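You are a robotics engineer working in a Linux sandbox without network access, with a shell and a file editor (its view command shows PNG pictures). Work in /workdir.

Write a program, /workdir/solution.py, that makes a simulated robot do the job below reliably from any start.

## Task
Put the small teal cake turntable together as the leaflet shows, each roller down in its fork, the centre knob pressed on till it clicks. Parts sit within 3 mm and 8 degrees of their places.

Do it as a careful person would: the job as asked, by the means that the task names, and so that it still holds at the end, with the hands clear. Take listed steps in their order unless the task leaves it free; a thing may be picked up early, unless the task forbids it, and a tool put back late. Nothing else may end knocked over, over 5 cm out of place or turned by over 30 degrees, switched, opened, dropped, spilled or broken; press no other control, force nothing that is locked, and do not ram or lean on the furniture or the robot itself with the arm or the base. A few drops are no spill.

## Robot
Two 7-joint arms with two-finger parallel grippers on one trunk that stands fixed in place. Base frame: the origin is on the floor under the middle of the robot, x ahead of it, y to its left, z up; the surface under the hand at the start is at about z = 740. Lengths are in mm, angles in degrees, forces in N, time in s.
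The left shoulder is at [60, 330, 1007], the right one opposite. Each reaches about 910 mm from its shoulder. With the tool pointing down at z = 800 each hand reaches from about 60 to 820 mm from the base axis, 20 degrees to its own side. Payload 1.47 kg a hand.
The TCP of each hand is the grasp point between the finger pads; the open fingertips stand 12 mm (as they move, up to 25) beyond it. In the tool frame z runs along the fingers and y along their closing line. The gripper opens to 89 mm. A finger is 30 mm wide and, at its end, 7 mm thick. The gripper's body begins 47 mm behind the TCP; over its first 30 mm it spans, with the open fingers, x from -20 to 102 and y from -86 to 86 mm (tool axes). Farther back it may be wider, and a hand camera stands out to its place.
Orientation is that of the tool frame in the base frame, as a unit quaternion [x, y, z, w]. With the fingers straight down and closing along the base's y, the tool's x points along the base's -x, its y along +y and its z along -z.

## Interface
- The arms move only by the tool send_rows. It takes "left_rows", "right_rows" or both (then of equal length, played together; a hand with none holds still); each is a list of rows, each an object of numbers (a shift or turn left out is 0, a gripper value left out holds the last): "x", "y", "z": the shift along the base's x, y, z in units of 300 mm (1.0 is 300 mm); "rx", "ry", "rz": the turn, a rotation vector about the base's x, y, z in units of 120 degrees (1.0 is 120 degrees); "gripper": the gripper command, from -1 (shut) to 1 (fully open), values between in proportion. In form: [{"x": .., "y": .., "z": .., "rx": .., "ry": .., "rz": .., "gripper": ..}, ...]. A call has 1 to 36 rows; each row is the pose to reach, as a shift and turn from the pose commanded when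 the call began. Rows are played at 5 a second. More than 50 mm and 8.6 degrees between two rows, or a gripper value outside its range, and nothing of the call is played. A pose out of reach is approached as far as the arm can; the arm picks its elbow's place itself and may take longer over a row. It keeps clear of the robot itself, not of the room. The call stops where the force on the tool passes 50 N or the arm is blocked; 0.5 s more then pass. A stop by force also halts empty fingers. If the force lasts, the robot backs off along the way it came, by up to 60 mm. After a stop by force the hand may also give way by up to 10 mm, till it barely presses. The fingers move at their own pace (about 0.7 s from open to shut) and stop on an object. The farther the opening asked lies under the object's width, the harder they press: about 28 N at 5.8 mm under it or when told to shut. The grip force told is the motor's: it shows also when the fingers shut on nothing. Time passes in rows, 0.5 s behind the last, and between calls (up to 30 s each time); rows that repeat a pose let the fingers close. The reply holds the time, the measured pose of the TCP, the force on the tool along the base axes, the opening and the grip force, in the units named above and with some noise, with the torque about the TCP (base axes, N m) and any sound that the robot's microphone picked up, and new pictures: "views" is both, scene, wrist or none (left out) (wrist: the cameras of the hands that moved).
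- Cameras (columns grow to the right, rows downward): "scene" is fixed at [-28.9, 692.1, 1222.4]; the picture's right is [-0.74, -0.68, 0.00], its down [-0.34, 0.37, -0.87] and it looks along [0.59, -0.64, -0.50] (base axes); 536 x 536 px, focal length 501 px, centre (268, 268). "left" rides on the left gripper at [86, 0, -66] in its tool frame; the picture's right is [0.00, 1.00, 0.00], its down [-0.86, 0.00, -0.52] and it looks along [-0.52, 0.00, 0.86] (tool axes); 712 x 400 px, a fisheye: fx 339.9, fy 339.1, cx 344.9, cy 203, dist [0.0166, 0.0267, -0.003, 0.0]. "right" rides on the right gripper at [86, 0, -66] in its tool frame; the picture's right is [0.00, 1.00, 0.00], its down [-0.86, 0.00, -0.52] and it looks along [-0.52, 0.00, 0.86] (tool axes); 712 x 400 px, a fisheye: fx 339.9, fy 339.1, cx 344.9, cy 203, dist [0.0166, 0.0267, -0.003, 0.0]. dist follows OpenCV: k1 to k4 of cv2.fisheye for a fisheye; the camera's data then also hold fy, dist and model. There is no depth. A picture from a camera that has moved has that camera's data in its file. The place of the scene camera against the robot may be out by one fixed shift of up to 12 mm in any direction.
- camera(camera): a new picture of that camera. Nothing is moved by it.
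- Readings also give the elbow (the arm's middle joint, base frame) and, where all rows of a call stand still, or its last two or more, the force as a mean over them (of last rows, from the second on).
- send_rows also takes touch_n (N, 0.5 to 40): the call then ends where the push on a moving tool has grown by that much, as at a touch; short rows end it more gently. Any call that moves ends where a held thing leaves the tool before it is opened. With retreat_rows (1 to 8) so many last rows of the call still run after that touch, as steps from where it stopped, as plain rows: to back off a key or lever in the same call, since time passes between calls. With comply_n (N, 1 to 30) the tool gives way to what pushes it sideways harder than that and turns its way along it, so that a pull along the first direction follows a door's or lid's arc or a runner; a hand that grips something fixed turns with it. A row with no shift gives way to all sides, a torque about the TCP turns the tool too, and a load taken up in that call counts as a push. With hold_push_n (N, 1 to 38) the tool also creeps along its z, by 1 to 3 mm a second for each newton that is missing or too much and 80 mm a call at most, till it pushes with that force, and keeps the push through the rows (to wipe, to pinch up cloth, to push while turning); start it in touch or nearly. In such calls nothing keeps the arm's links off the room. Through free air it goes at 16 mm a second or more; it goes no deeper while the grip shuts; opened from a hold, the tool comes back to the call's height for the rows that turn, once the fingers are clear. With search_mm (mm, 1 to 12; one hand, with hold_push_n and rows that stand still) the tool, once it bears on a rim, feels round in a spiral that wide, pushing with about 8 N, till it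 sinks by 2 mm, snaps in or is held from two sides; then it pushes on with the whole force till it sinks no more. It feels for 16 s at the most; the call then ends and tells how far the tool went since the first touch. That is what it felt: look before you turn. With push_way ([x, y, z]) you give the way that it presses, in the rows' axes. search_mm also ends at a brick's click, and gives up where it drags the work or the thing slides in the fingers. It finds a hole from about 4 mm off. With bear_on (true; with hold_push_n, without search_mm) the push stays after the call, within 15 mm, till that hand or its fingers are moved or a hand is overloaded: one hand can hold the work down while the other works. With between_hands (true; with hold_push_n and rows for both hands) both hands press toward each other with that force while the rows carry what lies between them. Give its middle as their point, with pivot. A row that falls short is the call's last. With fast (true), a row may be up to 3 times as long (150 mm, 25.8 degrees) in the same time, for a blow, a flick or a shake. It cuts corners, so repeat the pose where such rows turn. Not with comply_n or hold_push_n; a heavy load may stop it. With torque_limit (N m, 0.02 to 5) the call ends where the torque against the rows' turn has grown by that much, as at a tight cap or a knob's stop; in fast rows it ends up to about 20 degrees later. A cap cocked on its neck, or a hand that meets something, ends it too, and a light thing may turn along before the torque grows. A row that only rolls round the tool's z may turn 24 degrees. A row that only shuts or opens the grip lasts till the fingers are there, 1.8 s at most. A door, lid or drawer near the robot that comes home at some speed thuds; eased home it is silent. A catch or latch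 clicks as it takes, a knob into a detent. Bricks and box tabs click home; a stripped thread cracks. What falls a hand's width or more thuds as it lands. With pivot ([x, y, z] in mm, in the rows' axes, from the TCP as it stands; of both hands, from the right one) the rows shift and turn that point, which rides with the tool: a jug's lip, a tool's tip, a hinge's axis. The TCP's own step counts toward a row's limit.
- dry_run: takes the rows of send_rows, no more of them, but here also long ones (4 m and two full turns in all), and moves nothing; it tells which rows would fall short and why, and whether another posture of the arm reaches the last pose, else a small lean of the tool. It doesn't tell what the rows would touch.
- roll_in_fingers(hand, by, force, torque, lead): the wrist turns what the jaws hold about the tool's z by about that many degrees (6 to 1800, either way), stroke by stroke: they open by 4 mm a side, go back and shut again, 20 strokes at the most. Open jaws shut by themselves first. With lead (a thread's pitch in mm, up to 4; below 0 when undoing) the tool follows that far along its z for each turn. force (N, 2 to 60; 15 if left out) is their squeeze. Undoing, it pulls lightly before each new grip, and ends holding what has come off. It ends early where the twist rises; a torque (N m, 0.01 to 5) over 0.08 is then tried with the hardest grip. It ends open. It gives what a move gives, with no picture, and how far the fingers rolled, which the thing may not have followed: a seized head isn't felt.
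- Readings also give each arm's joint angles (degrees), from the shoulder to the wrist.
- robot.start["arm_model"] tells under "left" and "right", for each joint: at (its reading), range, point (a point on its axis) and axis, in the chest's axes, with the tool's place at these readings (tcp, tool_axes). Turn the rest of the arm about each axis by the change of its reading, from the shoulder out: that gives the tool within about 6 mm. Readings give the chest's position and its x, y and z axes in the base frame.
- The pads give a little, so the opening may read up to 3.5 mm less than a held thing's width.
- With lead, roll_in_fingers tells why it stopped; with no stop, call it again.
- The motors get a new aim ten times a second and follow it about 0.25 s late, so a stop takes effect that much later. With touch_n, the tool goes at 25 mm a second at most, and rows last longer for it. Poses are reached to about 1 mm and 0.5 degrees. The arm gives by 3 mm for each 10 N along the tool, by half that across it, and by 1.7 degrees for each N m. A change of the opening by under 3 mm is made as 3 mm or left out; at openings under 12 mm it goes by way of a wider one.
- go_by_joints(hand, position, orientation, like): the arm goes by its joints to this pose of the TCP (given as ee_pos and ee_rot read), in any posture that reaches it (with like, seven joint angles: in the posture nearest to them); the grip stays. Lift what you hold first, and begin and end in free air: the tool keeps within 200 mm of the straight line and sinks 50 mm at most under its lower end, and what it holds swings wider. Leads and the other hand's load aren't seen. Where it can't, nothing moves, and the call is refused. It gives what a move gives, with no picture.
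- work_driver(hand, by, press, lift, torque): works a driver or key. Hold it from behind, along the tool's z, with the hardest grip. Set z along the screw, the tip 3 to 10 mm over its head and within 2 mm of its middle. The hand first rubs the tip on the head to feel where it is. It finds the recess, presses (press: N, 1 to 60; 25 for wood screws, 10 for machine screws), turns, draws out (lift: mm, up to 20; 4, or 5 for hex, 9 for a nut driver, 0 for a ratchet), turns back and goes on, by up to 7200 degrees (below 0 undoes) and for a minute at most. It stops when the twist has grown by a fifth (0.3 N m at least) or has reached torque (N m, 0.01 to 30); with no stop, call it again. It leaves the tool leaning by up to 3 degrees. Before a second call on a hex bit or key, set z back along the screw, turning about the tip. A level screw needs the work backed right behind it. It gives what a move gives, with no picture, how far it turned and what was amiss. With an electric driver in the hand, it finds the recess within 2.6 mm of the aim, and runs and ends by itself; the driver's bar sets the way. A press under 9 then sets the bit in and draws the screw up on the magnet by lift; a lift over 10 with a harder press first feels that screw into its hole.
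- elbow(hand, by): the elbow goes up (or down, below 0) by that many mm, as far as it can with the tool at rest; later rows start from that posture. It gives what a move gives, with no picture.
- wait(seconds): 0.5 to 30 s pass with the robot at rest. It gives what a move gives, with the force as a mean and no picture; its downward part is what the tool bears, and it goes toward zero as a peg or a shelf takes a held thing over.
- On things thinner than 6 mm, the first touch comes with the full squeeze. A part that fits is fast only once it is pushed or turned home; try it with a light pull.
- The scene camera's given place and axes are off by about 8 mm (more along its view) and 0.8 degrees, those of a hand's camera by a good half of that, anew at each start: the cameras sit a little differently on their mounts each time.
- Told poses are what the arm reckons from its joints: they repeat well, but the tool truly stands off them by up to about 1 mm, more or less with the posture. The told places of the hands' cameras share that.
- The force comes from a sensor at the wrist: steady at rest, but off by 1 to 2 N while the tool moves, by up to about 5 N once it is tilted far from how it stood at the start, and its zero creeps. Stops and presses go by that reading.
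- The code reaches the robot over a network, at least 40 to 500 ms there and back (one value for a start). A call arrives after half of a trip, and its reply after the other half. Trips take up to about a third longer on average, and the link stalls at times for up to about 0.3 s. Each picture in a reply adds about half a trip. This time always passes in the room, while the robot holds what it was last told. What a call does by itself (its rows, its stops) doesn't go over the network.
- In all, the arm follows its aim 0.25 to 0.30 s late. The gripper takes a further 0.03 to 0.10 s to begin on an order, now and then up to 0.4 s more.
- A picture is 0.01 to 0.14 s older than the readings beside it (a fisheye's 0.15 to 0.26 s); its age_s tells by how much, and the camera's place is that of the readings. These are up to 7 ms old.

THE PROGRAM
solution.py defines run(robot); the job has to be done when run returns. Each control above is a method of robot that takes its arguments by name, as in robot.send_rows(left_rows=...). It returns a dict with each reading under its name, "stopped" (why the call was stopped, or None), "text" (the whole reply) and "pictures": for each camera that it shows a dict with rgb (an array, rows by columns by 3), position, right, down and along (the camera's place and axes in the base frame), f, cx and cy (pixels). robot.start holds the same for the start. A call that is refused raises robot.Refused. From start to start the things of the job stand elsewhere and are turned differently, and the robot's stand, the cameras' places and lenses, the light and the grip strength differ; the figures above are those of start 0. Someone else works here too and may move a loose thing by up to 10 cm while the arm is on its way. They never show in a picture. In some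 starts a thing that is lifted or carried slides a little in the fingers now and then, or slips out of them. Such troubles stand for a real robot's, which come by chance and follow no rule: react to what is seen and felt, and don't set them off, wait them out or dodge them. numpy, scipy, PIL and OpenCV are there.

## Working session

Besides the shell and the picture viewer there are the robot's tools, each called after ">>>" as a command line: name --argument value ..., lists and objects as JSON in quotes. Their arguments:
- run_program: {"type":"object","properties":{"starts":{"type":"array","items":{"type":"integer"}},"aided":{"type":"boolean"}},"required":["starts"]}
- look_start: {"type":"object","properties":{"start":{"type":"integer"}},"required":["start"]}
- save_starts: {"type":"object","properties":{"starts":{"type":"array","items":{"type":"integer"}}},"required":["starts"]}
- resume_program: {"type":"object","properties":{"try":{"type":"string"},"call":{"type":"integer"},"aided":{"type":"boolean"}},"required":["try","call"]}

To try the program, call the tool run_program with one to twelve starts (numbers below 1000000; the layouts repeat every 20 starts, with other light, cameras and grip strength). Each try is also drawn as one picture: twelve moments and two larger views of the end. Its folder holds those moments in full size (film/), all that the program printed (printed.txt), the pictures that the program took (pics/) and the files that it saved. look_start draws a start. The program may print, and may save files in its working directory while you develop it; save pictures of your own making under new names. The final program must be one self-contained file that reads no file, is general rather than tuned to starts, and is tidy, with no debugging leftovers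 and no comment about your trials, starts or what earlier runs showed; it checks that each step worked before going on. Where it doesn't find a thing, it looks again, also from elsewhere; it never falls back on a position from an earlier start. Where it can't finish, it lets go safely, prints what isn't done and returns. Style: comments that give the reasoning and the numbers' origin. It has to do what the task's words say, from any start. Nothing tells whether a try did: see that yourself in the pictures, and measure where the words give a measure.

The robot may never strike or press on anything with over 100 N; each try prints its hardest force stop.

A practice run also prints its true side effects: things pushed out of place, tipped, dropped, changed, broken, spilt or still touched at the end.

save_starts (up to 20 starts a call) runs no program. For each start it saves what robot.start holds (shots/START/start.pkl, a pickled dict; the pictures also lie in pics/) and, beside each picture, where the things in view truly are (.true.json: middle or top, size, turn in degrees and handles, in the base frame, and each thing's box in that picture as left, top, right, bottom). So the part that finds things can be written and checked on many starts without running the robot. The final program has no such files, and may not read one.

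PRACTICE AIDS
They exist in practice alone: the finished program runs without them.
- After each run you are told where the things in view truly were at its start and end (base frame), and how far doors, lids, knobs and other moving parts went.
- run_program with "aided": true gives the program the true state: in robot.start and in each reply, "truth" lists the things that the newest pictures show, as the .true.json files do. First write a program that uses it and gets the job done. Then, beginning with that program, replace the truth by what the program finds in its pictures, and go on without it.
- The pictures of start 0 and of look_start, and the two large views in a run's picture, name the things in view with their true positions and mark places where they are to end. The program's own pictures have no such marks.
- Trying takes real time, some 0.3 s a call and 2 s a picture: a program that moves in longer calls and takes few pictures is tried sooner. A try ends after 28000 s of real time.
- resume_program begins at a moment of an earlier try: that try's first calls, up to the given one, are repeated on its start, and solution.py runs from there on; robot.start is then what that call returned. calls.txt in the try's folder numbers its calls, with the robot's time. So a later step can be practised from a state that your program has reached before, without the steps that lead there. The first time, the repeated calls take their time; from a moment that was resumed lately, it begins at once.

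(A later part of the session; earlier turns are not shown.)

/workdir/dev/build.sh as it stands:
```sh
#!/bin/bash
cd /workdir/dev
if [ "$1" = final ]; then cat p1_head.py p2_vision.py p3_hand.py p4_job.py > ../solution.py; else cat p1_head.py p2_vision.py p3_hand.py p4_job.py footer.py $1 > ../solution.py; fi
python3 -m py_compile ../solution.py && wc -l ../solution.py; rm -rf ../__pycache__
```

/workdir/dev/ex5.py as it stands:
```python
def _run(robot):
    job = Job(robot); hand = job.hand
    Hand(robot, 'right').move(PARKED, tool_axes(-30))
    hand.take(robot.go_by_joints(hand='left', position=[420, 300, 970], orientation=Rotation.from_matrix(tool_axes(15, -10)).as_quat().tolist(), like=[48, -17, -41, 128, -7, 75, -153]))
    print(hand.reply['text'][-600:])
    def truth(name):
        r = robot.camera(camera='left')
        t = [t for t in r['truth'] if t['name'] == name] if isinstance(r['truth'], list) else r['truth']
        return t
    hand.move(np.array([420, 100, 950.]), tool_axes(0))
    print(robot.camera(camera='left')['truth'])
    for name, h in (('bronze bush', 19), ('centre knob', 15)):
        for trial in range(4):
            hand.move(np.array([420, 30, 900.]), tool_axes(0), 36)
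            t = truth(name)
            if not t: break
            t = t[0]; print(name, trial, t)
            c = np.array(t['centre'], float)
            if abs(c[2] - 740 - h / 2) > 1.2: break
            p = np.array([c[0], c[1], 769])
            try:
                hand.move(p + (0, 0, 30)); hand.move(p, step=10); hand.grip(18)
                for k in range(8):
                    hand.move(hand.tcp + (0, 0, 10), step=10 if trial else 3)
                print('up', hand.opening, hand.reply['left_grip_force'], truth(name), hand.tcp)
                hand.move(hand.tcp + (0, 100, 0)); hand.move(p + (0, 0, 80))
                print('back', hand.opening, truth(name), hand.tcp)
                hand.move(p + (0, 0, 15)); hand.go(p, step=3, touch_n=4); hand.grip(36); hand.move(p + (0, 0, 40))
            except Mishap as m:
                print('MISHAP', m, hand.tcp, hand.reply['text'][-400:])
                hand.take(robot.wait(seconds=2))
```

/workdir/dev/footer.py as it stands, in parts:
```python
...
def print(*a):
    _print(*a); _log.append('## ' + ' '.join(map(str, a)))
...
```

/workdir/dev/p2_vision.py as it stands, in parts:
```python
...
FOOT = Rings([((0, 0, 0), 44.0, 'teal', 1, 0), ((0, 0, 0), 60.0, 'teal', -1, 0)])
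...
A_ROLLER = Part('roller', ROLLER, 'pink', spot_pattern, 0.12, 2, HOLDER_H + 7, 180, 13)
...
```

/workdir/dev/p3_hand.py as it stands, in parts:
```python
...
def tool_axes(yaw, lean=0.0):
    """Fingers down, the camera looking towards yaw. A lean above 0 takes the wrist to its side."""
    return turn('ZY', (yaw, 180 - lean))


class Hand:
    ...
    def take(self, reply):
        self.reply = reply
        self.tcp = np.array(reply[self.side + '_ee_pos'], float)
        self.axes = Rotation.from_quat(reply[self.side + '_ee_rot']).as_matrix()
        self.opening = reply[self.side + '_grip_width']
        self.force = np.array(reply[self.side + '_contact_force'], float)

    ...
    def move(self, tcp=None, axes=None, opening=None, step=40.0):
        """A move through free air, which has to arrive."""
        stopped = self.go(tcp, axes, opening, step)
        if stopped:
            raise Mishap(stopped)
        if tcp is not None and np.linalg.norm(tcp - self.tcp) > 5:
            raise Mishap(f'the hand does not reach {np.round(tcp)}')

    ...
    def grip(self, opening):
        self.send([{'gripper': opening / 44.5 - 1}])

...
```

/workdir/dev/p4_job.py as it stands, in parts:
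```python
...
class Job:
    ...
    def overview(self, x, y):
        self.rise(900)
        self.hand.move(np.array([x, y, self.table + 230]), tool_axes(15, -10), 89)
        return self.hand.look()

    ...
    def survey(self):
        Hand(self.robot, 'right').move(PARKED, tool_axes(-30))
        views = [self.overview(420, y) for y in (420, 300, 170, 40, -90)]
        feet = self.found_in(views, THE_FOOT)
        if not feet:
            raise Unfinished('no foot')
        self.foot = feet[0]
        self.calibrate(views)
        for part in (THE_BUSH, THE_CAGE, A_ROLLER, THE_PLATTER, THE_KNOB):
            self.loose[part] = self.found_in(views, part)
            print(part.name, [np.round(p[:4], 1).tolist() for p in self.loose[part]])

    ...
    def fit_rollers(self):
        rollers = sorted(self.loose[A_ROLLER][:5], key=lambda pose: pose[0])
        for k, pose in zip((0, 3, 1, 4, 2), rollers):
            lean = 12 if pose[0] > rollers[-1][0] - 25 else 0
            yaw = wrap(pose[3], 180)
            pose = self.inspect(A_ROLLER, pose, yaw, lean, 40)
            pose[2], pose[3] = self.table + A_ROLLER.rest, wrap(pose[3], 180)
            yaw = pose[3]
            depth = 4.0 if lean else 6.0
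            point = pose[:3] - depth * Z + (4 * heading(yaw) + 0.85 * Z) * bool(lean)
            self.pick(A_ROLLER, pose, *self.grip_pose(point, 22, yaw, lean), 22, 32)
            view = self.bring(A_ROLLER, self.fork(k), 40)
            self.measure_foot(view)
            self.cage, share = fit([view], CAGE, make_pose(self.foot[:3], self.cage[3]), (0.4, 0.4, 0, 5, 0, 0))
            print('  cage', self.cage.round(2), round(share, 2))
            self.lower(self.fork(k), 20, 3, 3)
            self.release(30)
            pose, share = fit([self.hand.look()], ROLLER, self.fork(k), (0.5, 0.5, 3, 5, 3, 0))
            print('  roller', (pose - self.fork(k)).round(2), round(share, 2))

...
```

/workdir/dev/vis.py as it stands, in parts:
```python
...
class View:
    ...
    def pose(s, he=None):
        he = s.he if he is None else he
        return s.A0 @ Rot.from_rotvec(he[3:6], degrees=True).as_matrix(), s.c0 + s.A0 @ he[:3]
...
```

>>> run_program --starts '[0,3]' --aided true

```text
start 0: the program ran to its end; ended at 192 s after 172 calls; force stops 0; side effects: none; picture: runs/011_start0/film.png
truly, at the start (base frame, mm): turntable foot middle [503.0, 128.0, 771.0], turned -84.0 degrees; bronze bush middle [404.0, 7.0, 749.0], turned -75.0 degrees; roller cage middle [487.0, -100.0, 749.0], turned -1.0 degrees; turntable roller middle [623.0, 407.0, 759.0], turned -90.0 degrees; turntable roller middle [623.0, 353.0, 759.0], turned -90.0 degrees; turntable roller middle [622.0, 299.0, 759.0], turned -90.0 degrees; turntable roller middle [681.0, 379.0, 759.0], turned -90.0 degrees; turntable roller middle [680.0, 325.0, 759.0], turned -90.0 degrees; small platter middle [457.0, 342.0, 749.0], turned 100.0 degrees; centre knob middle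 [485.0, 5.0, 747.0], turned 159.0 degrees; turntable leaflet middle [719.0, 25.0, 883.0], turned -90.0 degrees; cocoa tin middle [382.0, 580.0, 804.0], turned -90.0 degrees; silicone seal middle [545.0, -329.0, 784.0], turned -90.0 degrees; roller holder middle [652.0, 353.0, 746.0], turned -90.0 degrees; nozzle holder middle [545.0, -365.0, 762.0], turned -90.0 degrees; star nozzle middle [545.0, -399.0, 774.0], turned -90.0 degrees
truly, at the end (base frame, mm): turntable foot middle [503.0, 128.0, 771.0], turned -84.0 degrees; bronze bush middle [405.0, 7.0, 749.0], turned -75.0 degrees; roller cage middle [487.0, -100.0, 749.0], turned -1.0 degrees; turntable roller middle [623.0, 407.0, 759.0], turned -90.0 degrees; turntable roller middle [623.0, 353.0, 759.0], turned -90.0 degrees; turntable roller middle [622.0, 299.0, 759.0], turned -90.0 degrees; turntable roller middle [681.0, 379.0, 759.0], turned -90.0 degrees; turntable roller middle [680.0, 325.0, 759.0], turned -90.0 degrees; small platter middle [457.0, 342.0, 749.0], turned 100.0 degrees; centre knob middle [486.0, 5.0, 747.0], turned 160.0 degrees; turntable leaflet middle [719.0, 25.0, 883.0], turned -90.0 degrees; nozzle ring middle [435.0, -410.0, 751.0], turned -90.0 degrees; finger grip middle [415.0, -530.0, 753.0], turned -90.0 degrees; silicone seal middle [545.0, -329.0, 784.0], turned -90.0 degrees; star nozzle middle [545.0, -399.0, 774.0], turned -90.0 degrees; nozzle holder middle [545.0, -365.0, 762.0], turned -90.0 degrees
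0]}] [405.2   6.5 848.2]
bronze bush 3 {'name': 'bronze bush', 'centre': [405.0, 6.0, 749.0], 'size': [22.0, 22.0, 19.0], 'yaw': -75.0, 'tilt': 0, 'foot_top_z': [740.0, 759.0]}
up 21.2 16.8 [{'name': 'bronze bush', 'centre': [406.0, 5.0, 830.0], 'size': [22.0, 22.0, 19.0], 'yaw': -75.0, 'tilt': 1, 'foot_top_z': [820.0, 839.0]}] [404.7   5.2 850.1]
back 21.2 [{'name': 'bronze bush', 'centre': [406.0, 5.0, 829.0], 'size': [22.0, 22.0, 19.0], 'yaw': -75.0, 'tilt': 1, 'foot_top_z': [819.0, 838.0]}] [405.9   6.2 848.7]
centre knob 0 {'name': 'centre knob', 'centre': [485.0, 5.0, 747.0], 'size': [22.0, 22.0, 15.0], 'yaw': 159.0, 'tilt': 0, 'foot_top_z': [740.0, 755.0]}
up 22.0 18.4 [{'name': 'centre knob', 'centre': [485.0, 6.0, 827.0], 'size': [22.0, 22.0, 15.0], 'yaw': 160.0, 'tilt': 0, 'foot_top_z': [820.0, 835.0]}] [484.6   5.7 848.4]
back 22.0 [{'name': 'centre knob', 'centre': [486.0, 5.0, 827.0], 'size': [22.0, 22.0, 15.0], 'yaw': 160.0, 'tilt': 0, 'foot_top_z': [820.0, 835.0]}] [486.1   5.4 848.8]
centre knob 1 {'name': 'centre knob', 'centre': [485.0, 6.0, 747.0], 'size': [22.0, 22.0, 15.0], 'yaw': 160.0, 'tilt': 0, 'foot_top_z': [740.0, 755.0]}
up 22.0 18.6 [{'name': 'centre knob', 'centre': [485.0, 6.0, 826.0], 'size': [22.0, 22.0, 15.0], 'yaw': 160.0, 'tilt': 0, 'foot_top_z': [819.0, 834.0]}] [483.9   6.2 848. ]
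back 22.0 [{'name': 'centre knob', 'centre': [486.0, 6.0, 827.0], 'size': [22.0, 22.0, 15.0], 'yaw': 160.0, 'tilt': 0, 'foot_top_z': [819.0, 834.0]}] [485.3   6.  848.3]
centre knob 2 {'name': 'centre knob', 'centre': [485.0, 5.0, 747.0], 'size': [22.0, 22.0, 15.0], 'yaw': 160.0, 'tilt': 0, 'foot_top_z': [740.0, 755.0]}
up 22.0 18.3 [{'name': 'centre knob', 'centre': [485.0, 5.0, 828.0], 'size': [22.0, 22.0, 15.0], 'yaw': 160.0, 'tilt': 0, 'foot_top_z': [820.0, 835.0]}] [484.5   5.5 849.6]
back 22.0 [{'name': 'centre knob', 'centre': [486.0, 4.0, 827.0], 'size': [22.0, 22.0, 15.0], 'yaw': 160.0, 'tilt': 0, 'foot_top_z': [820.0, 835.0]}] [485.4   5.1 848.6]
centre knob 3 {'name': 'centre knob', 'centre': [486.0, 5.0, 747.0], 'size': [22.0, 22.0, 15.0], 'yaw': 160.0, 'tilt': 0, 'foot_top_z': [740.0, 755.0]}
up 22.0 18.2 [{'name': 'centre knob', 'centre': [486.0, 4.0, 828.0], 'size': [22.0, 22.0, 15.0], 'yaw': 160.0, 'tilt': 0, 'foot_top_z': [820.0, 835.0]}] [485.5   4.5 849.9]
back 22.0 [{'name': 'centre knob', 'centre': [487.0, 4.0, 827.0], 'size': [22.0, 22.0, 15.0], 'yaw': 160.0, 'tilt': 0, 'foot_top_z': [819.0, 834.0]}] [486.7   4.9 848.7]

start 3: the program ran to its end; ended at 214 s after 172 calls; force stops 0; side effects: none; picture: runs/011_start3/film.png
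truly, at the start (base frame, mm): turntable foot middle [470.0, 165.0, 771.0], turned -86.0 degrees; bronze bush middle [338.0, 193.0, 749.0], turned 83.0 degrees; roller cage middle [445.0, -39.0, 749.0], turned 164.0 degrees; turntable roller middle [603.0, 469.0, 759.0], turned -87.0 degrees; turntable roller middle [606.0, 415.0, 759.0], turned -87.0 degrees; turntable roller middle [610.0, 361.0, 759.0], turned -87.0 degrees; turntable roller middle [663.0, 445.0, 759.0], turned -87.0 degrees; turntable roller middle [666.0, 391.0, 759.0], turned -87.0 degrees; small platter middle [465.0, 468.0, 749.0], turned -86.0 degrees; centre knob middle [362.0, 337.0, 747.0], turned -147.0 degrees; turntable leaflet middle [668.0, 112.0, 883.0], turned -90.0 degrees; cocoa tin middle [332.0, 680.0, 804.0], turned -90.0 degrees; silicone seal middle [495.0, -229.0, 784.0], turned -90.0 degrees; nozzle holder middle [495.0, -265.0, 762.0], turned -90.0 degrees; choc spread jar middle [572.0, 730.0, 796.0], turned -90.0 degrees; star nozzle middle [495.0, -299.0, 774.0], turned -90.0 degrees
truly, at the end (base frame, mm): turntable foot middle [470.0, 165.0, 771.0], turned -86.0 degrees; bronze bush middle [337.0, 194.0, 749.0], turned 77.0 degrees; roller cage middle [445.0, -39.0, 749.0], turned 164.0 degrees; turntable roller middle [603.0, 469.0, 759.0], turned -87.0 degrees; turntable roller middle [606.0, 415.0, 759.0], turned -87.0 degrees; turntable roller middle [610.0, 361.0, 759.0], turned -87.0 degrees; turntable roller middle [663.0, 445.0, 759.0], turned -87.0 degrees; turntable roller middle [666.0, 391.0, 759.0], turned -87.0 degrees; small platter middle [465.0, 468.0, 749.0], turned -86.0 degrees; centre knob middle [360.0, 340.0, 747.0], turned -146.0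 degrees; roller holder middle [635.0, 417.0, 746.0], turned -87.0 degrees; finger grip middle [365.0, -430.0, 753.0], turned -90.0 degrees; nozzle ring middle [385.0, -310.0, 751.0], turned -90.0 degrees; syringe stand middle [490.0, -430.0, 772.0], turned -90.0 degrees; cocoa tin middle [332.0, 680.0, 804.0], turned -90.0 degrees; star nozzle middle [495.0, -299.0, 774.0], turned -90.0 degrees
{'name': 'bronze bush', 'centre': [337.0, 193.0, 749.0], 'size': [22.0, 22.0, 19.0], 'yaw': 80.0, 'tilt': 0, 'foot_top_z': [740.0, 759.0]}
up 21.6 16.3 [{'name': 'bronze bush', 'centre': [337.0, 194.0, 830.0], 'size': [22.0, 22.0, 19.0], 'yaw': 79.0, 'tilt': 0, 'foot_top_z': [821.0, 840.0]}] [338.1 193.3 849.1]
back 21.6 [{'name': 'bronze bush', 'centre': [337.0, 193.0, 830.0], 'size': [22.0, 22.0, 19.0], 'yaw': 79.0, 'tilt': 0, 'foot_top_z': [821.0, 840.0]}] [337.6 192.9 848.9]
centre knob 0 {'name': 'centre knob', 'centre': [362.0, 337.0, 747.0], 'size': [22.0, 22.0, 15.0], 'yaw': -147.0, 'tilt': 0, 'foot_top_z': [740.0, 755.0]}
up 22.0 16.6 [{'name': 'centre knob', 'centre': [362.0, 338.0, 828.0], 'size': [22.0, 22.0, 15.0], 'yaw': -147.0, 'tilt': 0, 'foot_top_z': [821.0, 836.0]}] [362.6 337.4 849.2]
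back 22.0 [{'name': 'centre knob', 'centre': [361.0, 337.0, 828.0], 'size': [22.0, 22.0, 15.0], 'yaw': -147.0, 'tilt': 0, 'foot_top_z': [820.0, 835.0]}] [361.9 336.3 848.7]
centre knob 1 {'name': 'centre knob', 'centre': [361.0, 338.0, 747.0], 'size': [22.0, 22.0, 15.0], 'yaw': -147.0, 'tilt': 0, 'foot_top_z': [740.0, 755.0]}
up 22.0 18.7 [{'name': 'centre knob', 'centre': [361.0, 338.0, 827.0], 'size': [22.0, 22.0, 15.0], 'yaw': -147.0, 'tilt': 0, 'foot_top_z': [820.0, 835.0]}] [361.4 337.5 849.4]
back 22.0 [{'name': 'centre knob', 'centre': [360.0, 338.0, 827.0], 'size': [22.0, 22.0, 15.0], 'yaw': -147.0, 'tilt': 0, 'foot_top_z': [819.0, 834.0]}] [360.8 336.9 848.3]
centre knob 2 {'name': 'centre knob', 'centre': [361.0, 339.0, 747.0], 'size': [22.0, 22.0, 15.0], 'yaw': -147.0, 'tilt': 0, 'foot_top_z': [740.0, 755.0]}
up 22.0 18.6 [{'name': 'centre knob', 'centre': [361.0, 340.0, 828.0], 'size': [22.0, 22.0, 15.0], 'yaw': -147.0, 'tilt': 0, 'foot_top_z': [820.0, 835.0]}] [361.  339.1 849.3]
back 22.0 [{'name': 'centre knob', 'centre': [361.0, 339.0, 827.0], 'size': [22.0, 22.0, 15.0], 'yaw': -147.0, 'tilt': 0, 'foot_top_z': [820.0, 835.0]}] [361.2 338.5 849. ]
centre knob 3 {'name': 'centre knob', 'centre': [361.0, 339.0, 747.0], 'size': [22.0, 22.0, 15.0], 'yaw': -147.0, 'tilt': 0, 'foot_top_z': [740.0, 755.0]}
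up 22.0 18.8 [{'name': 'centre knob', 'centre': [361.0, 340.0, 828.0], 'size': [22.0, 22.0, 15.0], 'yaw': -147.0, 'tilt': 0, 'foot_top_z': [820.0, 835.0]}] [361.6 339.5 849.4]
back 22.0 [{'name': 'centre knob', 'centre': [360.0, 340.0, 828.0], 'size': [22.0, 22.0, 15.0], 'yaw': -147.0, 'tilt': 0, 'foot_top_z': [820.0, 835.0]}] [360.9 339.7 849.4]
```

```bash
cd /workdir && for r in 011_start0 011_start3; do cut -c1-330 runs/$r/printed.txt | head -32; grep -c . runs/$r/log.txt; grep -n "left the tool" runs/$r/log.txt; done
```

```text
0, 0.0, -0.2]
left_torque: [-0.01, 0.01, -0.01]
left_grip_width: 88.7
left_grip_force: 0.0
left_joint angles: [46.8, -17.4, -40.0, 128.6, -7.4, 74.5, -153.5]
left_elbow: [51.1, 388.9, 1299.0]
right_ee_pos: [330.8, -429.4, 1060.0]
right_ee_rot: [0.259, 0.966, 0.0, -0.001]
right_contact_force: [0.6, 0.5, -0.1]
right_torque: [-0.07, 0.08, -0.01]
right_grip_width: 88.7
right_grip_force: 0.0
right_joint angles: [-5.0, -38.4, -10.7, 134.3, -6.7, 83.7, -162.7]
right_elbow: [-82.0, -328.0, 1269.0]
chest position: [0.1, 0.2, 1007.1]
chest axes: [[1.0, 0.0, -0.0001], [0.0, 1.0, 0.0], [0.0001, 0.0, 1.0]]
[{'name': 'turntable foot', 'centre': [503.0, 128.0, 771.0], 'size': [160.0, 160.0, 62.0], 'yaw': -84.0, 'tilt': 0, 'foot_top_z': [740.0, 802.0]}, {'name': 'bronze bush', 'centre': [404.0, 7.0, 749.0], 'size': [22.0, 22.0, 19.0], 'yaw': -75.0, 'tilt': 0, 'foot_top_z': [740.0, 759.0]}, {'name': 'roller cage', 'centre': [487.0, -1
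bronze bush 0 {'name': 'bronze bush', 'centre': [404.0, 7.0, 749.0], 'size': [22.0, 22.0, 19.0], 'yaw': -75.0, 'tilt': 0, 'foot_top_z': [740.0, 759.0]}
up 21.2 16.9 [{'name': 'bronze bush', 'centre': [404.0, 7.0, 829.0], 'size': [22.0, 22.0, 19.0], 'yaw': -75.0, 'tilt': 0, 'foot_top_z': [820.0, 839.0]}] [403.5   7.7 849.1]
back 21.2 [{'name': 'bronze bush', 'centre': [404.0, 6.0, 828.0], 'size': [22.0, 22.0, 19.0], 'yaw': -75.0, 'tilt': 0, 'foot_top_z': [819.0, 838.0]}] [404.7   6.5 848.9]
bronze bush 1 {'name': 'bronze bush', 'centre': [405.0, 6.0, 749.0], 'size': [22.0, 22.0, 19.0], 'yaw': -75.0, 'tilt': 0, 'foot_top_z': [740.0, 759.0]}
up 21.2 16.2 [{'name': 'bronze bush', 'centre': [405.0, 6.0, 829.0], 'size': [22.0, 22.0, 19.0], 'yaw': -75.0, 'tilt': 0, 'foot_top_z': [820.0, 839.0]}] [405.1   6.1 849.5]
back 21.2 [{'name': 'bronze bush', 'centre': [406.0, 7.0, 829.0], 'size': [22.0, 22.0, 19.0], 'yaw': -75.0, 'tilt': 0, 'foot_top_z': [819.0, 838.0]}] [406.1   7.2 848.8]
bronze bush 2 {'name': 'bronze bush', 'centre': [405.0, 6.0, 749.0], 'size': [22.0, 22.0, 19.0], 'yaw': -75.0, 'tilt': 0, 'foot_top_z': [740.0, 759.0]}
up 21.2 16.9 [{'name': 'bronze bush', 'centre': [405.0, 6.0, 828.0], 'size': [22.0, 22.0, 19.0], 'yaw': -75.0, 'tilt': 0, 'foot_top_z': [819.0, 838.0]}] [405.    5.8 849.2]
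back 21.2 [{'name': 'bronze bush', 'centre': [405.0, 6.0, 826.0], 'size': [22.0, 22.0, 19.0], 'yaw': -75.0, 'tilt': 0, 'foot_top_z': [817.0, 836.0]}] [405.2   6.5 848.2]
bronze bush 3 {'name': 'bronze bush', 'centre': [405.0, 6.0, 749.0], 'size': [22.0, 22.0, 19.0], 'yaw': -75.0, 'tilt': 0, 'foot_top_z': [740.0, 759.0]}
up 21.2 16.8 [{'name': 'bronze bush', 'centre': [406.0, 5.0, 830.0], 'size': [22.0, 22.0, 19.0], 'yaw': -75.0, 'tilt': 1, 'foot_top_z': [820.0, 839.0]}] [404.7   5.2 850.1]
back 21.2 [{'name': 'bronze bush', 'centre': [406.0, 5.0, 829.0], 'size': [22.0, 22.0, 19.0], 'yaw': -75.0, 'tilt': 1, 'foot_top_z': [819.0, 838.0]}] [405.9   6.2 848.7]
centre knob 0 {'name': 'centre knob', 'centre': [485.0, 5.0, 747.0], 'size': [22.0, 22.0, 15.0], 'yaw': 159.0, 'tilt': 0, 'foot_top_z': [740.0, 755.0]}
up 22.0 18.4 [{'name': 'centre knob', 'centre': [485.0, 6.0, 827.0], 'size': [22.0, 22.0, 15.0], 'yaw': 160.0, 'tilt': 0, 'foot_top_z': [820.0, 835.0]}] [484.6   5.7 848.4]
back 22.0 [{'name': 'centre knob', 'centre': [486.0, 5.0, 827.0], 'size': [22.0, 22.0, 15.0], 'yaw': 160.0, 'tilt': 0, 'foot_top_z': [820.0, 835.0]}] [486.1   5.4 848.8]
187
orce: [-0.1, 0.0, 0.1]
left_torque: [-0.01, -0.01, 0.01]
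left_grip_width: 88.8
left_grip_force: 0.1
left_joint angles: [46.0, -17.2, -39.3, 128.6, -7.1, 74.5, -153.5]
left_elbow: [51.0, 388.0, 1298.8]
right_ee_pos: [330.1, -429.7, 1060.1]
right_ee_rot: [0.26, 0.966, 0.001, 0.001]
right_contact_force: [0.1, 0.0, 0.1]
right_torque: [-0.01, 0.01, 0.0]
right_grip_width: 88.8
right_grip_force: 0.0
right_joint angles: [6.8, -40.6, -18.8, 134.3, -12.0, 84.7, -156.6]
right_elbow: [-89.9, -365.1, 1262.2]
chest position: [-0.0, 0.2, 1006.9]
chest axes: [[1.0, 0.0, 0.0], [0.0, 1.0, 0.0], [0.0, 0.0, 1.0]]
[{'name': 'turntable foot', 'centre': [470.0, 165.0, 771.0], 'size': [160.0, 160.0, 62.0], 'yaw': -86.0, 'tilt': 0, 'foot_top_z': [740.0, 802.0]}, {'name': 'bronze bush', 'centre': [338.0, 193.0, 749.0], 'size': [22.0, 22.0, 19.0], 'yaw': 83.0, 'tilt': 0, 'foot_top_z': [740.0, 759.0]}, {'name': 'roller cage', 'centre': [445.0, -
bronze bush 0 {'name': 'bronze bush', 'centre': [338.0, 193.0, 749.0], 'size': [22.0, 22.0, 19.0], 'yaw': 83.0, 'tilt': 0, 'foot_top_z': [740.0, 759.0]}
up 21.6 18.6 [{'name': 'bronze bush', 'centre': [338.0, 193.0, 829.0], 'size': [22.0, 22.0, 19.0], 'yaw': 83.0, 'tilt': 0, 'foot_top_z': [820.0, 839.0]}] [338.8 193.1 848. ]
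back 21.6 [{'name': 'bronze bush', 'centre': [338.0, 194.0, 830.0], 'size': [22.0, 22.0, 19.0], 'yaw': 83.0, 'tilt': 0, 'foot_top_z': [821.0, 840.0]}] [338.3 194.  849.5]
bronze bush 1 {'name': 'bronze bush', 'centre': [337.0, 192.0, 749.0], 'size': [22.0, 22.0, 19.0], 'yaw': 83.0, 'tilt': 0, 'foot_top_z': [740.0, 759.0]}
up 21.6 19.0 [{'name': 'bronze bush', 'centre': [336.0, 193.0, 830.0], 'size': [22.0, 22.0, 19.0], 'yaw': 82.0, 'tilt': 0, 'foot_top_z': [820.0, 839.0]}] [336.4 192.4 849.1]
back 21.6 [{'name': 'bronze bush', 'centre': [336.0, 194.0, 830.0], 'size': [22.0, 22.0, 19.0], 'yaw': 82.0, 'tilt': 0, 'foot_top_z': [820.0, 839.0]}] [335.9 193.8 849.5]
bronze bush 2 {'name': 'bronze bush', 'centre': [337.0, 192.0, 749.0], 'size': [22.0, 22.0, 19.0], 'yaw': 82.0, 'tilt': 0, 'foot_top_z': [740.0, 759.0]}
up 21.6 17.9 [{'name': 'bronze bush', 'centre': [337.0, 193.0, 830.0], 'size': [22.0, 22.0, 19.0], 'yaw': 81.0, 'tilt': 0, 'foot_top_z': [820.0, 840.0]}] [338.  192.4 848.8]
back 21.6 [{'name': 'bronze bush', 'centre': [337.0, 194.0, 830.0], 'size': [22.0, 22.0, 19.0], 'yaw': 81.0, 'tilt': 0, 'foot_top_z': [820.0, 839.0]}] [337.3 193.3 848.9]
bronze bush 3 {'name': 'bronze bush', 'centre': [337.0, 193.0, 749.0], 'size': [22.0, 22.0, 19.0], 'yaw': 80.0, 'tilt': 0, 'foot_top_z': [740.0, 759.0]}
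up 21.6 16.3 [{'name': 'bronze bush', 'centre': [337.0, 194.0, 830.0], 'size': [22.0, 22.0, 19.0], 'yaw': 79.0, 'tilt': 0, 'foot_top_z': [821.0, 840.0]}] [338.1 193.3 849.1]
back 21.6 [{'name': 'bronze bush', 'centre': [337.0, 193.0, 830.0], 'size': [22.0, 22.0, 19.0], 'yaw': 79.0, 'tilt': 0, 'foot_top_z': [821.0, 840.0]}] [337.6 192.9 848.9]
centre knob 0 {'name': 'centre knob', 'centre': [362.0, 337.0, 747.0], 'size': [22.0, 22.0, 15.0], 'yaw': -147.0, 'tilt': 0, 'foot_top_z': [740.0, 755.0]}
up 22.0 16.6 [{'name': 'centre knob', 'centre': [362.0, 338.0, 828.0], 'size': [22.0, 22.0, 15.0], 'yaw': -147.0, 'tilt': 0, 'foot_top_z': [821.0, 836.0]}] [362.6 337.4 849.2]
back 22.0 [{'name': 'centre knob', 'centre': [361.0, 337.0, 828.0], 'size': [22.0, 22.0, 15.0], 'yaw': -147.0, 'tilt': 0, 'foot_top_z': [820.0, 835.0]}] [361.9 336.3 848.7]
187
```

```bash
cd /workdir/dev && python3 - <<'E'
s=open('ex5.py').read()
s=s.replace("""                for k in range(8):
                    hand.move(hand.tcp + (0, 0, 10), step=10 if trial else 3)
""","""                hand.move(hand.tcp + (0, 0, 25), step=10); hand.move(hand.tcp + (0, 0, 54))
""").replace("    print(hand.reply['text'][-600:])\n","").replace("    print(robot.camera(camera='left')['truth'])\n","")
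s=s.replace("t = [t for t in r['truth'] if t['name'] == name] if isinstance(r['truth'], list) else r['truth']","t = [dict(centre=t['centre'], tilt=t['tilt']) for t in r['truth'] if t['name'] == name]")
s=s.replace(", hand.reply['text'][-400:])",")")
open('ex5.py','w').write(s)
E
./build.sh ex5.py
```

```text
802 ../solution.py
```

>>> run_program --starts '[0,1,3]' --aided true

```text
start 0: the program ran to its end; ended at 144 s after 123 calls; force stops 0; side effects: none; picture: runs/012_start0/film.png
truly, at the start (base frame, mm): turntable foot middle [503.0, 128.0, 771.0], turned -84.0 degrees; bronze bush middle [404.0, 7.0, 749.0], turned -75.0 degrees; roller cage middle [487.0, -100.0, 749.0], turned -1.0 degrees; turntable roller middle [623.0, 407.0, 759.0], turned -90.0 degrees; turntable roller middle [623.0, 353.0, 759.0], turned -90.0 degrees; turntable roller middle [622.0, 299.0, 759.0], turned -90.0 degrees; turntable roller middle [681.0, 379.0, 759.0], turned -90.0 degrees; turntable roller middle [680.0, 325.0, 759.0], turned -90.0 degrees; small platter middle [457.0, 342.0, 749.0], turned 100.0 degrees; centre knob middle [485.0, 5.0, 747.0], turned 159.0 degrees; turntable leaflet middle [719.0, 25.0, 883.0], turned -90.0 degrees; cocoa tin middle [382.0, 580.0, 804.0], turned -90.0 degrees; silicone seal middle [545.0, -329.0, 784.0], turned -90.0 degrees; roller holder middle [652.0, 353.0, 746.0], turned -90.0 degrees; nozzle holder middle [545.0, -365.0, 762.0], turned -90.0 degrees; star nozzle middle [545.0, -399.0, 774.0], turned -90.0 degrees
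truly, at the end (base frame, mm): turntable foot middle [553.0, 89.0, 771.0], turned -83.0 degrees; bronze bush middle [404.0, 5.0, 749.0], turned -75.0 degrees; roller cage middle [487.0, -100.0, 749.0], turned -1.0 degrees; turntable roller middle [623.0, 407.0, 759.0], turned -90.0 degrees; turntable roller middle [623.0, 353.0, 759.0], turned -90.0 degrees; turntable roller middle [622.0, 299.0, 759.0], turned -90.0 degrees; turntable roller middle [681.0, 379.0, 759.0], turned -90.0 degrees; turntable roller middle [680.0, 325.0, 759.0], turned -90.0 degrees; small platter middle [457.0, 342.0, 749.0], turned 100.0 degrees; centre knob middle [484.0, 5.0, 747.0], turned 160.0 degrees; turntable leaflet middle [719.0, 25.0, 883.0], turned -90.0 degrees; nozzle ring middle [435.0, -410.0, 751.0], turned -90.0 degrees; finger grip middle [415.0, -530.0, 753.0], turned -90.0 degrees; silicone seal middle [545.0, -329.0, 784.0], turned -90.0 degrees; star nozzle middle [545.0, -399.0, 774.0], turned -90.0 degrees; nozzle holder middle [545.0, -365.0, 762.0], turned -90.0 degrees
bronze bush 0 {'centre': [404.0, 7.0, 749.0], 'tilt': 0}
up 21.2 16.7 [{'centre': [404.0, 7.0, 828.0], 'tilt': 0}] [404.1   7.  847.9]
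back 21.2 [{'centre': [404.0, 6.0, 829.0], 'tilt': 1}] [404.3   6.1 848.8]
bronze bush 1 {'centre': [405.0, 7.0, 749.0], 'tilt': 0}
up 21.2 16.8 [{'centre': [404.0, 7.0, 828.0], 'tilt': 0}] [404.6   7.5 846.8]
back 21.2 [{'centre': [404.0, 6.0, 830.0], 'tilt': 0}] [405.1   6.5 848.3]
bronze bush 2 {'centre': [405.0, 7.0, 749.0], 'tilt': 0}
up 21.2 16.9 [{'centre': [405.0, 7.0, 828.0], 'tilt': 0}] [404.9   7.5 848.2]
back 21.2 [{'centre': [405.0, 7.0, 829.0], 'tilt': 0}] [405.9   7.6 848.1]
bronze bush 3 {'centre': [404.0, 6.0, 749.0], 'tilt': 0}
up 21.2 16.3 [{'centre': [404.0, 6.0, 829.0], 'tilt': 0}] [403.5   6.1 847.8]
back 21.2 [{'centre': [405.0, 5.0, 829.0], 'tilt': 0}] [404.4   5.7 848.8]
centre knob 0 {'centre': [485.0, 5.0, 747.0], 'tilt': 0}
up 22.0 18.4 [{'centre': [485.0, 5.0, 827.0], 'tilt': 0}] [485.    5.8 847.4]
back 22.0 [{'centre': [485.0, 5.0, 827.0], 'tilt': 0}] [485.9   5.  849.9]
centre knob 1 {'centre': [484.0, 6.0, 747.0], 'tilt': 0}
up 22.0 19.3 [{'centre': [485.0, 6.0, 826.0], 'tilt': 0}] [484.5   5.8 847.7]
back 22.0 [{'centre': [485.0, 5.0, 828.0], 'tilt': 0}] [485.2   6.3 849.1]
centre knob 2 {'centre': [484.0, 6.0, 747.0], 'tilt': 0}
up 22.0 19.0 [{'centre': [484.0, 6.0, 826.0], 'tilt': 0}] [483.4   5.9 848.2]
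back 22.0 [{'centre': [485.0, 6.0, 826.0], 'tilt': 0}] [484.5   6.7 848.5]
centre knob 3 {'centre': [484.0, 5.0, 747.0], 'tilt': 0}
up 22.0 18.4 [{'centre': [484.0, 5.0, 826.0], 'tilt': 0}] [483.7   5.6 847.2]
back 22.0 [{'centre': [484.0, 5.0, 826.0], 'tilt': 0}] [485.1   4.9 847.9]

start 1: the program ran to its end; ended at 123 s after 106 calls; force stops 0; side effects: none; picture: runs/012_start1/film.png
truly, at the start (base frame, mm): turntable foot middle [590.0, 142.0, 771.0], turned -88.0 degrees; bronze bush middle [495.0, 8.0, 749.0], turned 121.0 degrees; roller cage middle [596.0, -162.0, 749.0], turned -84.0 degrees; turntable roller middle [703.0, 399.0, 759.0], turned -88.0 degrees; turntable roller middle [705.0, 345.0, 759.0], turned -88.0 degrees; turntable roller middle [707.0, 291.0, 759.0], turned -88.0 degrees; turntable roller middle [762.0, 374.0, 759.0], turned -88.0 degrees; turntable roller middle [764.0, 320.0, 759.0], turned -88.0 degrees; small platter middle [556.0, 357.0, 749.0], turned 174.0 degrees; centre knob middle [441.0, -78.0, 747.0], turned -137.0 degrees; turntable leaflet middle [769.0, 25.0, 883.0], turned -90.0 degrees; silicone seal middle [595.0, -329.0, 784.0], turned -90.0 degrees; cocoa tin middle [432.0, 580.0, 804.0], turned -90.0 degrees; nozzle holder middle [595.0, -365.0, 762.0], turned -90.0 degrees
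truly, at the end (base frame, mm): turntable foot middle [590.0, 142.0, 771.0], turned -88.0 degrees; bronze bush middle [511.0, 2.0, 751.0], turned 91.0 degrees; roller cage middle [596.0, -162.0, 749.0], turned -84.0 degrees; turntable roller middle [703.0, 399.0, 759.0], turned -88.0 degrees; turntable roller middle [705.0, 345.0, 759.0], turned -88.0 degrees; turntable roller middle [707.0, 291.0, 759.0], turned -88.0 degrees; turntable roller middle [762.0, 374.0, 759.0], turned -88.0 degrees; turntable roller middle [764.0, 320.0, 759.0], turned -88.0 degrees; small platter middle [556.0, 357.0, 749.0], turned 174.0 degrees; centre knob middle [468.0, -128.0, 747.0], turned -137.0 degrees; silicone seal middle [595.0, -329.0, 784.0], turned -90.0 degrees; nozzle holder middle [595.0, -365.0, 762.0], turned -90.0 degrees; nozzle ring middle [485.0, -410.0, 751.0], turned -90.0 degrees; star nozzle middle [595.0, -399.0, 774.0], turned -90.0 degrees; turntable leaflet middle [769.0, 25.0, 883.0], turned -90.0 degrees; finger grip middle [465.0, -530.0, 753.0], turned -90.0 degrees
bronze bush 0 {'centre': [495.0, 8.0, 749.0], 'tilt': 0}
up 22.1 18.7 [{'centre': [495.0, 8.0, 829.0], 'tilt': 0}] [494.8   8.6 849.1]
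back 22.1 [{'centre': [495.0, 7.0, 829.0], 'tilt': 0}] [495.9   8.1 848.6]
bronze bush 1 {'centre': [495.0, 7.0, 749.0], 'tilt': 0}
up 22.1 19.0 [{'centre': [495.0, 7.0, 829.0], 'tilt': 1}] [494.3   8.3 846.9]
back 22.1 [{'centre': [496.0, 6.0, 830.0], 'tilt': 1}] [495.9   7.2 848.6]
bronze bush 2 {'centre': [495.0, 6.0, 749.0], 'tilt': 0}
up 22.1 18.6 [{'centre': [495.0, 5.0, 828.0], 'tilt': 0}] [495.1   6.  848.3]
MISHAP stopped in row 3 (left hand): the held thing left the tool; the commanded pose is now the measured one [495.3   6.8 849.7]
bronze bush 3 {'centre': [511.0, 2.0, 751.0], 'tilt': 90}
centre knob 0 {'centre': [441.0, -78.0, 747.0], 'tilt': 0}
up 22.1 19.1 [{'centre': [442.0, -78.0, 827.0], 'tilt': 0}] [440.5 -77.6 848.1]
back 22.1 [{'centre': [442.0, -80.0, 828.0], 'tilt': 0}] [441.9 -78.8 849.7]
centre knob 1 {'centre': [441.0, -79.0, 747.0], 'tilt': 0}
up 17.9 0.0 [{'centre': [467.0, -127.0, 747.0], 'tilt': 0}] [439.6 -78.7 847.7]
back 17.9 [{'centre': [467.0, -127.0, 747.0], 'tilt': 0}] [440.8 -79.8 848.9]
centre knob 2 {'centre': [467.0, -127.0, 747.0], 'tilt': 0}
up 22.1 18.6 [{'centre': [467.0, -127.0, 826.0], 'tilt': 0}] [ 466.9 -126.8  846.7]
back 22.1 [{'centre': [468.0, -127.0, 828.0], 'tilt': 0}] [ 468.2 -126.   849. ]
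centre knob 3 {'centre': [468.0, -127.0, 747.0], 'tilt': 0}
up 22.1 18.2 [{'centre': [468.0, -127.0, 826.0], 'tilt': 0}] [ 466.9 -126.3  848. ]
back 22.1 [{'centre': [468.0, -128.0, 828.0], 'tilt': 0}] [ 468.6 -127.3  849.4]

start 3: the program ran to its end; ended at 167 s after 123 calls; force stops 0; side effects: none; picture: runs/012_start3/film.png
truly, at the start (base frame, mm): turntable foot middle [470.0, 165.0, 771.0], turned -86.0 degrees; bronze bush middle [338.0, 193.0, 749.0], turned 83.0 degrees; roller cage middle [445.0, -39.0, 749.0], turned 164.0 degrees; turntable roller middle [603.0, 469.0, 759.0], turned -87.0 degrees; turntable roller middle [606.0, 415.0, 759.0], turned -87.0 degrees; turntable roller middle [610.0, 361.0, 759.0], turned -87.0 degrees; turntable roller middle [663.0, 445.0, 759.0], turned -87.0 degrees; turntable roller middle [666.0, 391.0, 759.0], turned -87.0 degrees; small platter middle [465.0, 468.0, 749.0], turned -86.0 degrees; centre knob middle [362.0, 337.0, 747.0], turned -147.0 degrees; turntable leaflet middle [668.0, 112.0, 883.0], turned -90.0 degrees; cocoa tin middle [332.0, 680.0, 804.0], turned -90.0 degrees; silicone seal middle [495.0, -229.0, 784.0], turned -90.0 degrees; nozzle holder middle [495.0, -265.0, 762.0], turned -90.0 degrees; choc spread jar middle [572.0, 730.0, 796.0], turned -90.0 degrees; star nozzle middle [495.0, -299.0, 774.0], turned -90.0 degrees
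truly, at the end (base frame, mm): turntable foot middle [470.0, 165.0, 771.0], turned -86.0 degrees; bronze bush middle [336.0, 193.0, 749.0], turned 77.0 degrees; roller cage middle [445.0, -39.0, 749.0], turned 164.0 degrees; turntable roller middle [603.0, 469.0, 759.0], turned -87.0 degrees; turntable roller middle [606.0, 415.0, 759.0], turned -87.0 degrees; turntable roller middle [610.0, 361.0, 759.0], turned -87.0 degrees; turntable roller middle [663.0, 445.0, 759.0], turned -87.0 degrees; turntable roller middle [666.0, 391.0, 759.0], turned -87.0 degrees; small platter middle [465.0, 468.0, 749.0], turned -86.0 degrees; centre knob middle [334.0, 384.0, 747.0], turned -146.0 degrees; cocoa tin middle [332.0, 680.0, 804.0], turned -90.0 degrees; roller holder middle [635.0, 417.0, 746.0], turned -87.0 degrees; finger grip middle [365.0, -430.0, 753.0], turned -90.0 degrees; nozzle ring middle [385.0, -310.0, 751.0], turned -90.0 degrees; syringe stand middle [490.0, -430.0, 772.0], turned -90.0 degrees; star nozzle middle [495.0, -299.0, 774.0], turned -90.0 degrees
bronze bush 0 {'centre': [338.0, 193.0, 749.0], 'tilt': 0}
up 21.6 18.7 [{'centre': [338.0, 194.0, 829.0], 'tilt': 0}] [338.8 193.3 847.3]
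back 21.6 [{'centre': [337.0, 194.0, 831.0], 'tilt': 0}] [338.6 193.5 849.6]
bronze bush 1 {'centre': [337.0, 192.0, 749.0], 'tilt': 0}
up 21.6 18.4 [{'centre': [337.0, 193.0, 829.0], 'tilt': 0}] [337.1 192.9 848.8]
back 21.6 [{'centre': [337.0, 192.0, 829.0], 'tilt': 0}] [337.7 191.4 849.4]
bronze bush 2 {'centre': [337.0, 192.0, 749.0], 'tilt': 0}
up 21.6 16.8 [{'centre': [337.0, 192.0, 828.0], 'tilt': 0}] [336.8 191.8 847.7]
back 21.6 [{'centre': [336.0, 193.0, 829.0], 'tilt': 0}] [335.9 192.5 848.2]
bronze bush 3 {'centre': [337.0, 193.0, 749.0], 'tilt': 0}
up 21.6 16.4 [{'centre': [337.0, 194.0, 829.0], 'tilt': 0}] [336.8 193.3 847.8]
back 21.6 [{'centre': [337.0, 195.0, 830.0], 'tilt': 0}] [337.3 194.3 849. ]
centre knob 0 {'centre': [362.0, 337.0, 747.0], 'tilt': 0}
up 17.6 0.1 [{'centre': [335.0, 381.0, 747.0], 'tilt': 0}] [361.1 336.7 847.9]
back 17.6 [{'centre': [335.0, 381.0, 747.0], 'tilt': 0}] [362.4 336.4 848.8]
centre knob 1 {'centre': [335.0, 381.0, 747.0], 'tilt': 0}
up 22.0 17.1 [{'centre': [334.0, 381.0, 826.0], 'tilt': 0}] [334.8 380.3 848. ]
back 22.0 [{'centre': [334.0, 380.0, 827.0], 'tilt': 0}] [335.  379.7 848.5]
centre knob 2 {'centre': [335.0, 382.0, 747.0], 'tilt': 0}
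up 22.0 19.2 [{'centre': [335.0, 383.0, 827.0], 'tilt': 0}] [336.1 381.9 848.5]
back 22.0 [{'centre': [335.0, 383.0, 828.0], 'tilt': 0}] [335.6 381.9 849.4]
centre knob 3 {'centre': [335.0, 383.0, 747.0], 'tilt': 0}
up 22.0 18.8 [{'centre': [333.0, 384.0, 826.0], 'tilt': 0}] [334.  383.  847.6]
back 22.0 [{'centre': [335.0, 383.0, 828.0], 'tilt': 0}] [335.8 382.  848.9]
```

```bash
cd /workdir/dev
python3 - <<'E'
s=open('p4_job.py').read()
s=s.replace("""        views = [self.overview(420, y)""","""        self.hand.take(self.robot.go_by_joints(hand='left', position=[420, 400, 970], orientation=Rotation.from_matrix(tool_axes(15, -10)).as_quat().tolist(), like=[43, -18, -50, 126, -13, 76, -165]))
        views = [self.overview(420, y)""")
s=s.replace("rollers = sorted(self.loose[A_ROLLER][:5], key=lambda pose: pose[0])","rollers = sorted(self.loose[A_ROLLER][:5], key=lambda pose: pose[0])")
open('p4_job.py','w').write(s)
E
./build.sh
```

```text
774 ../solution.py
```

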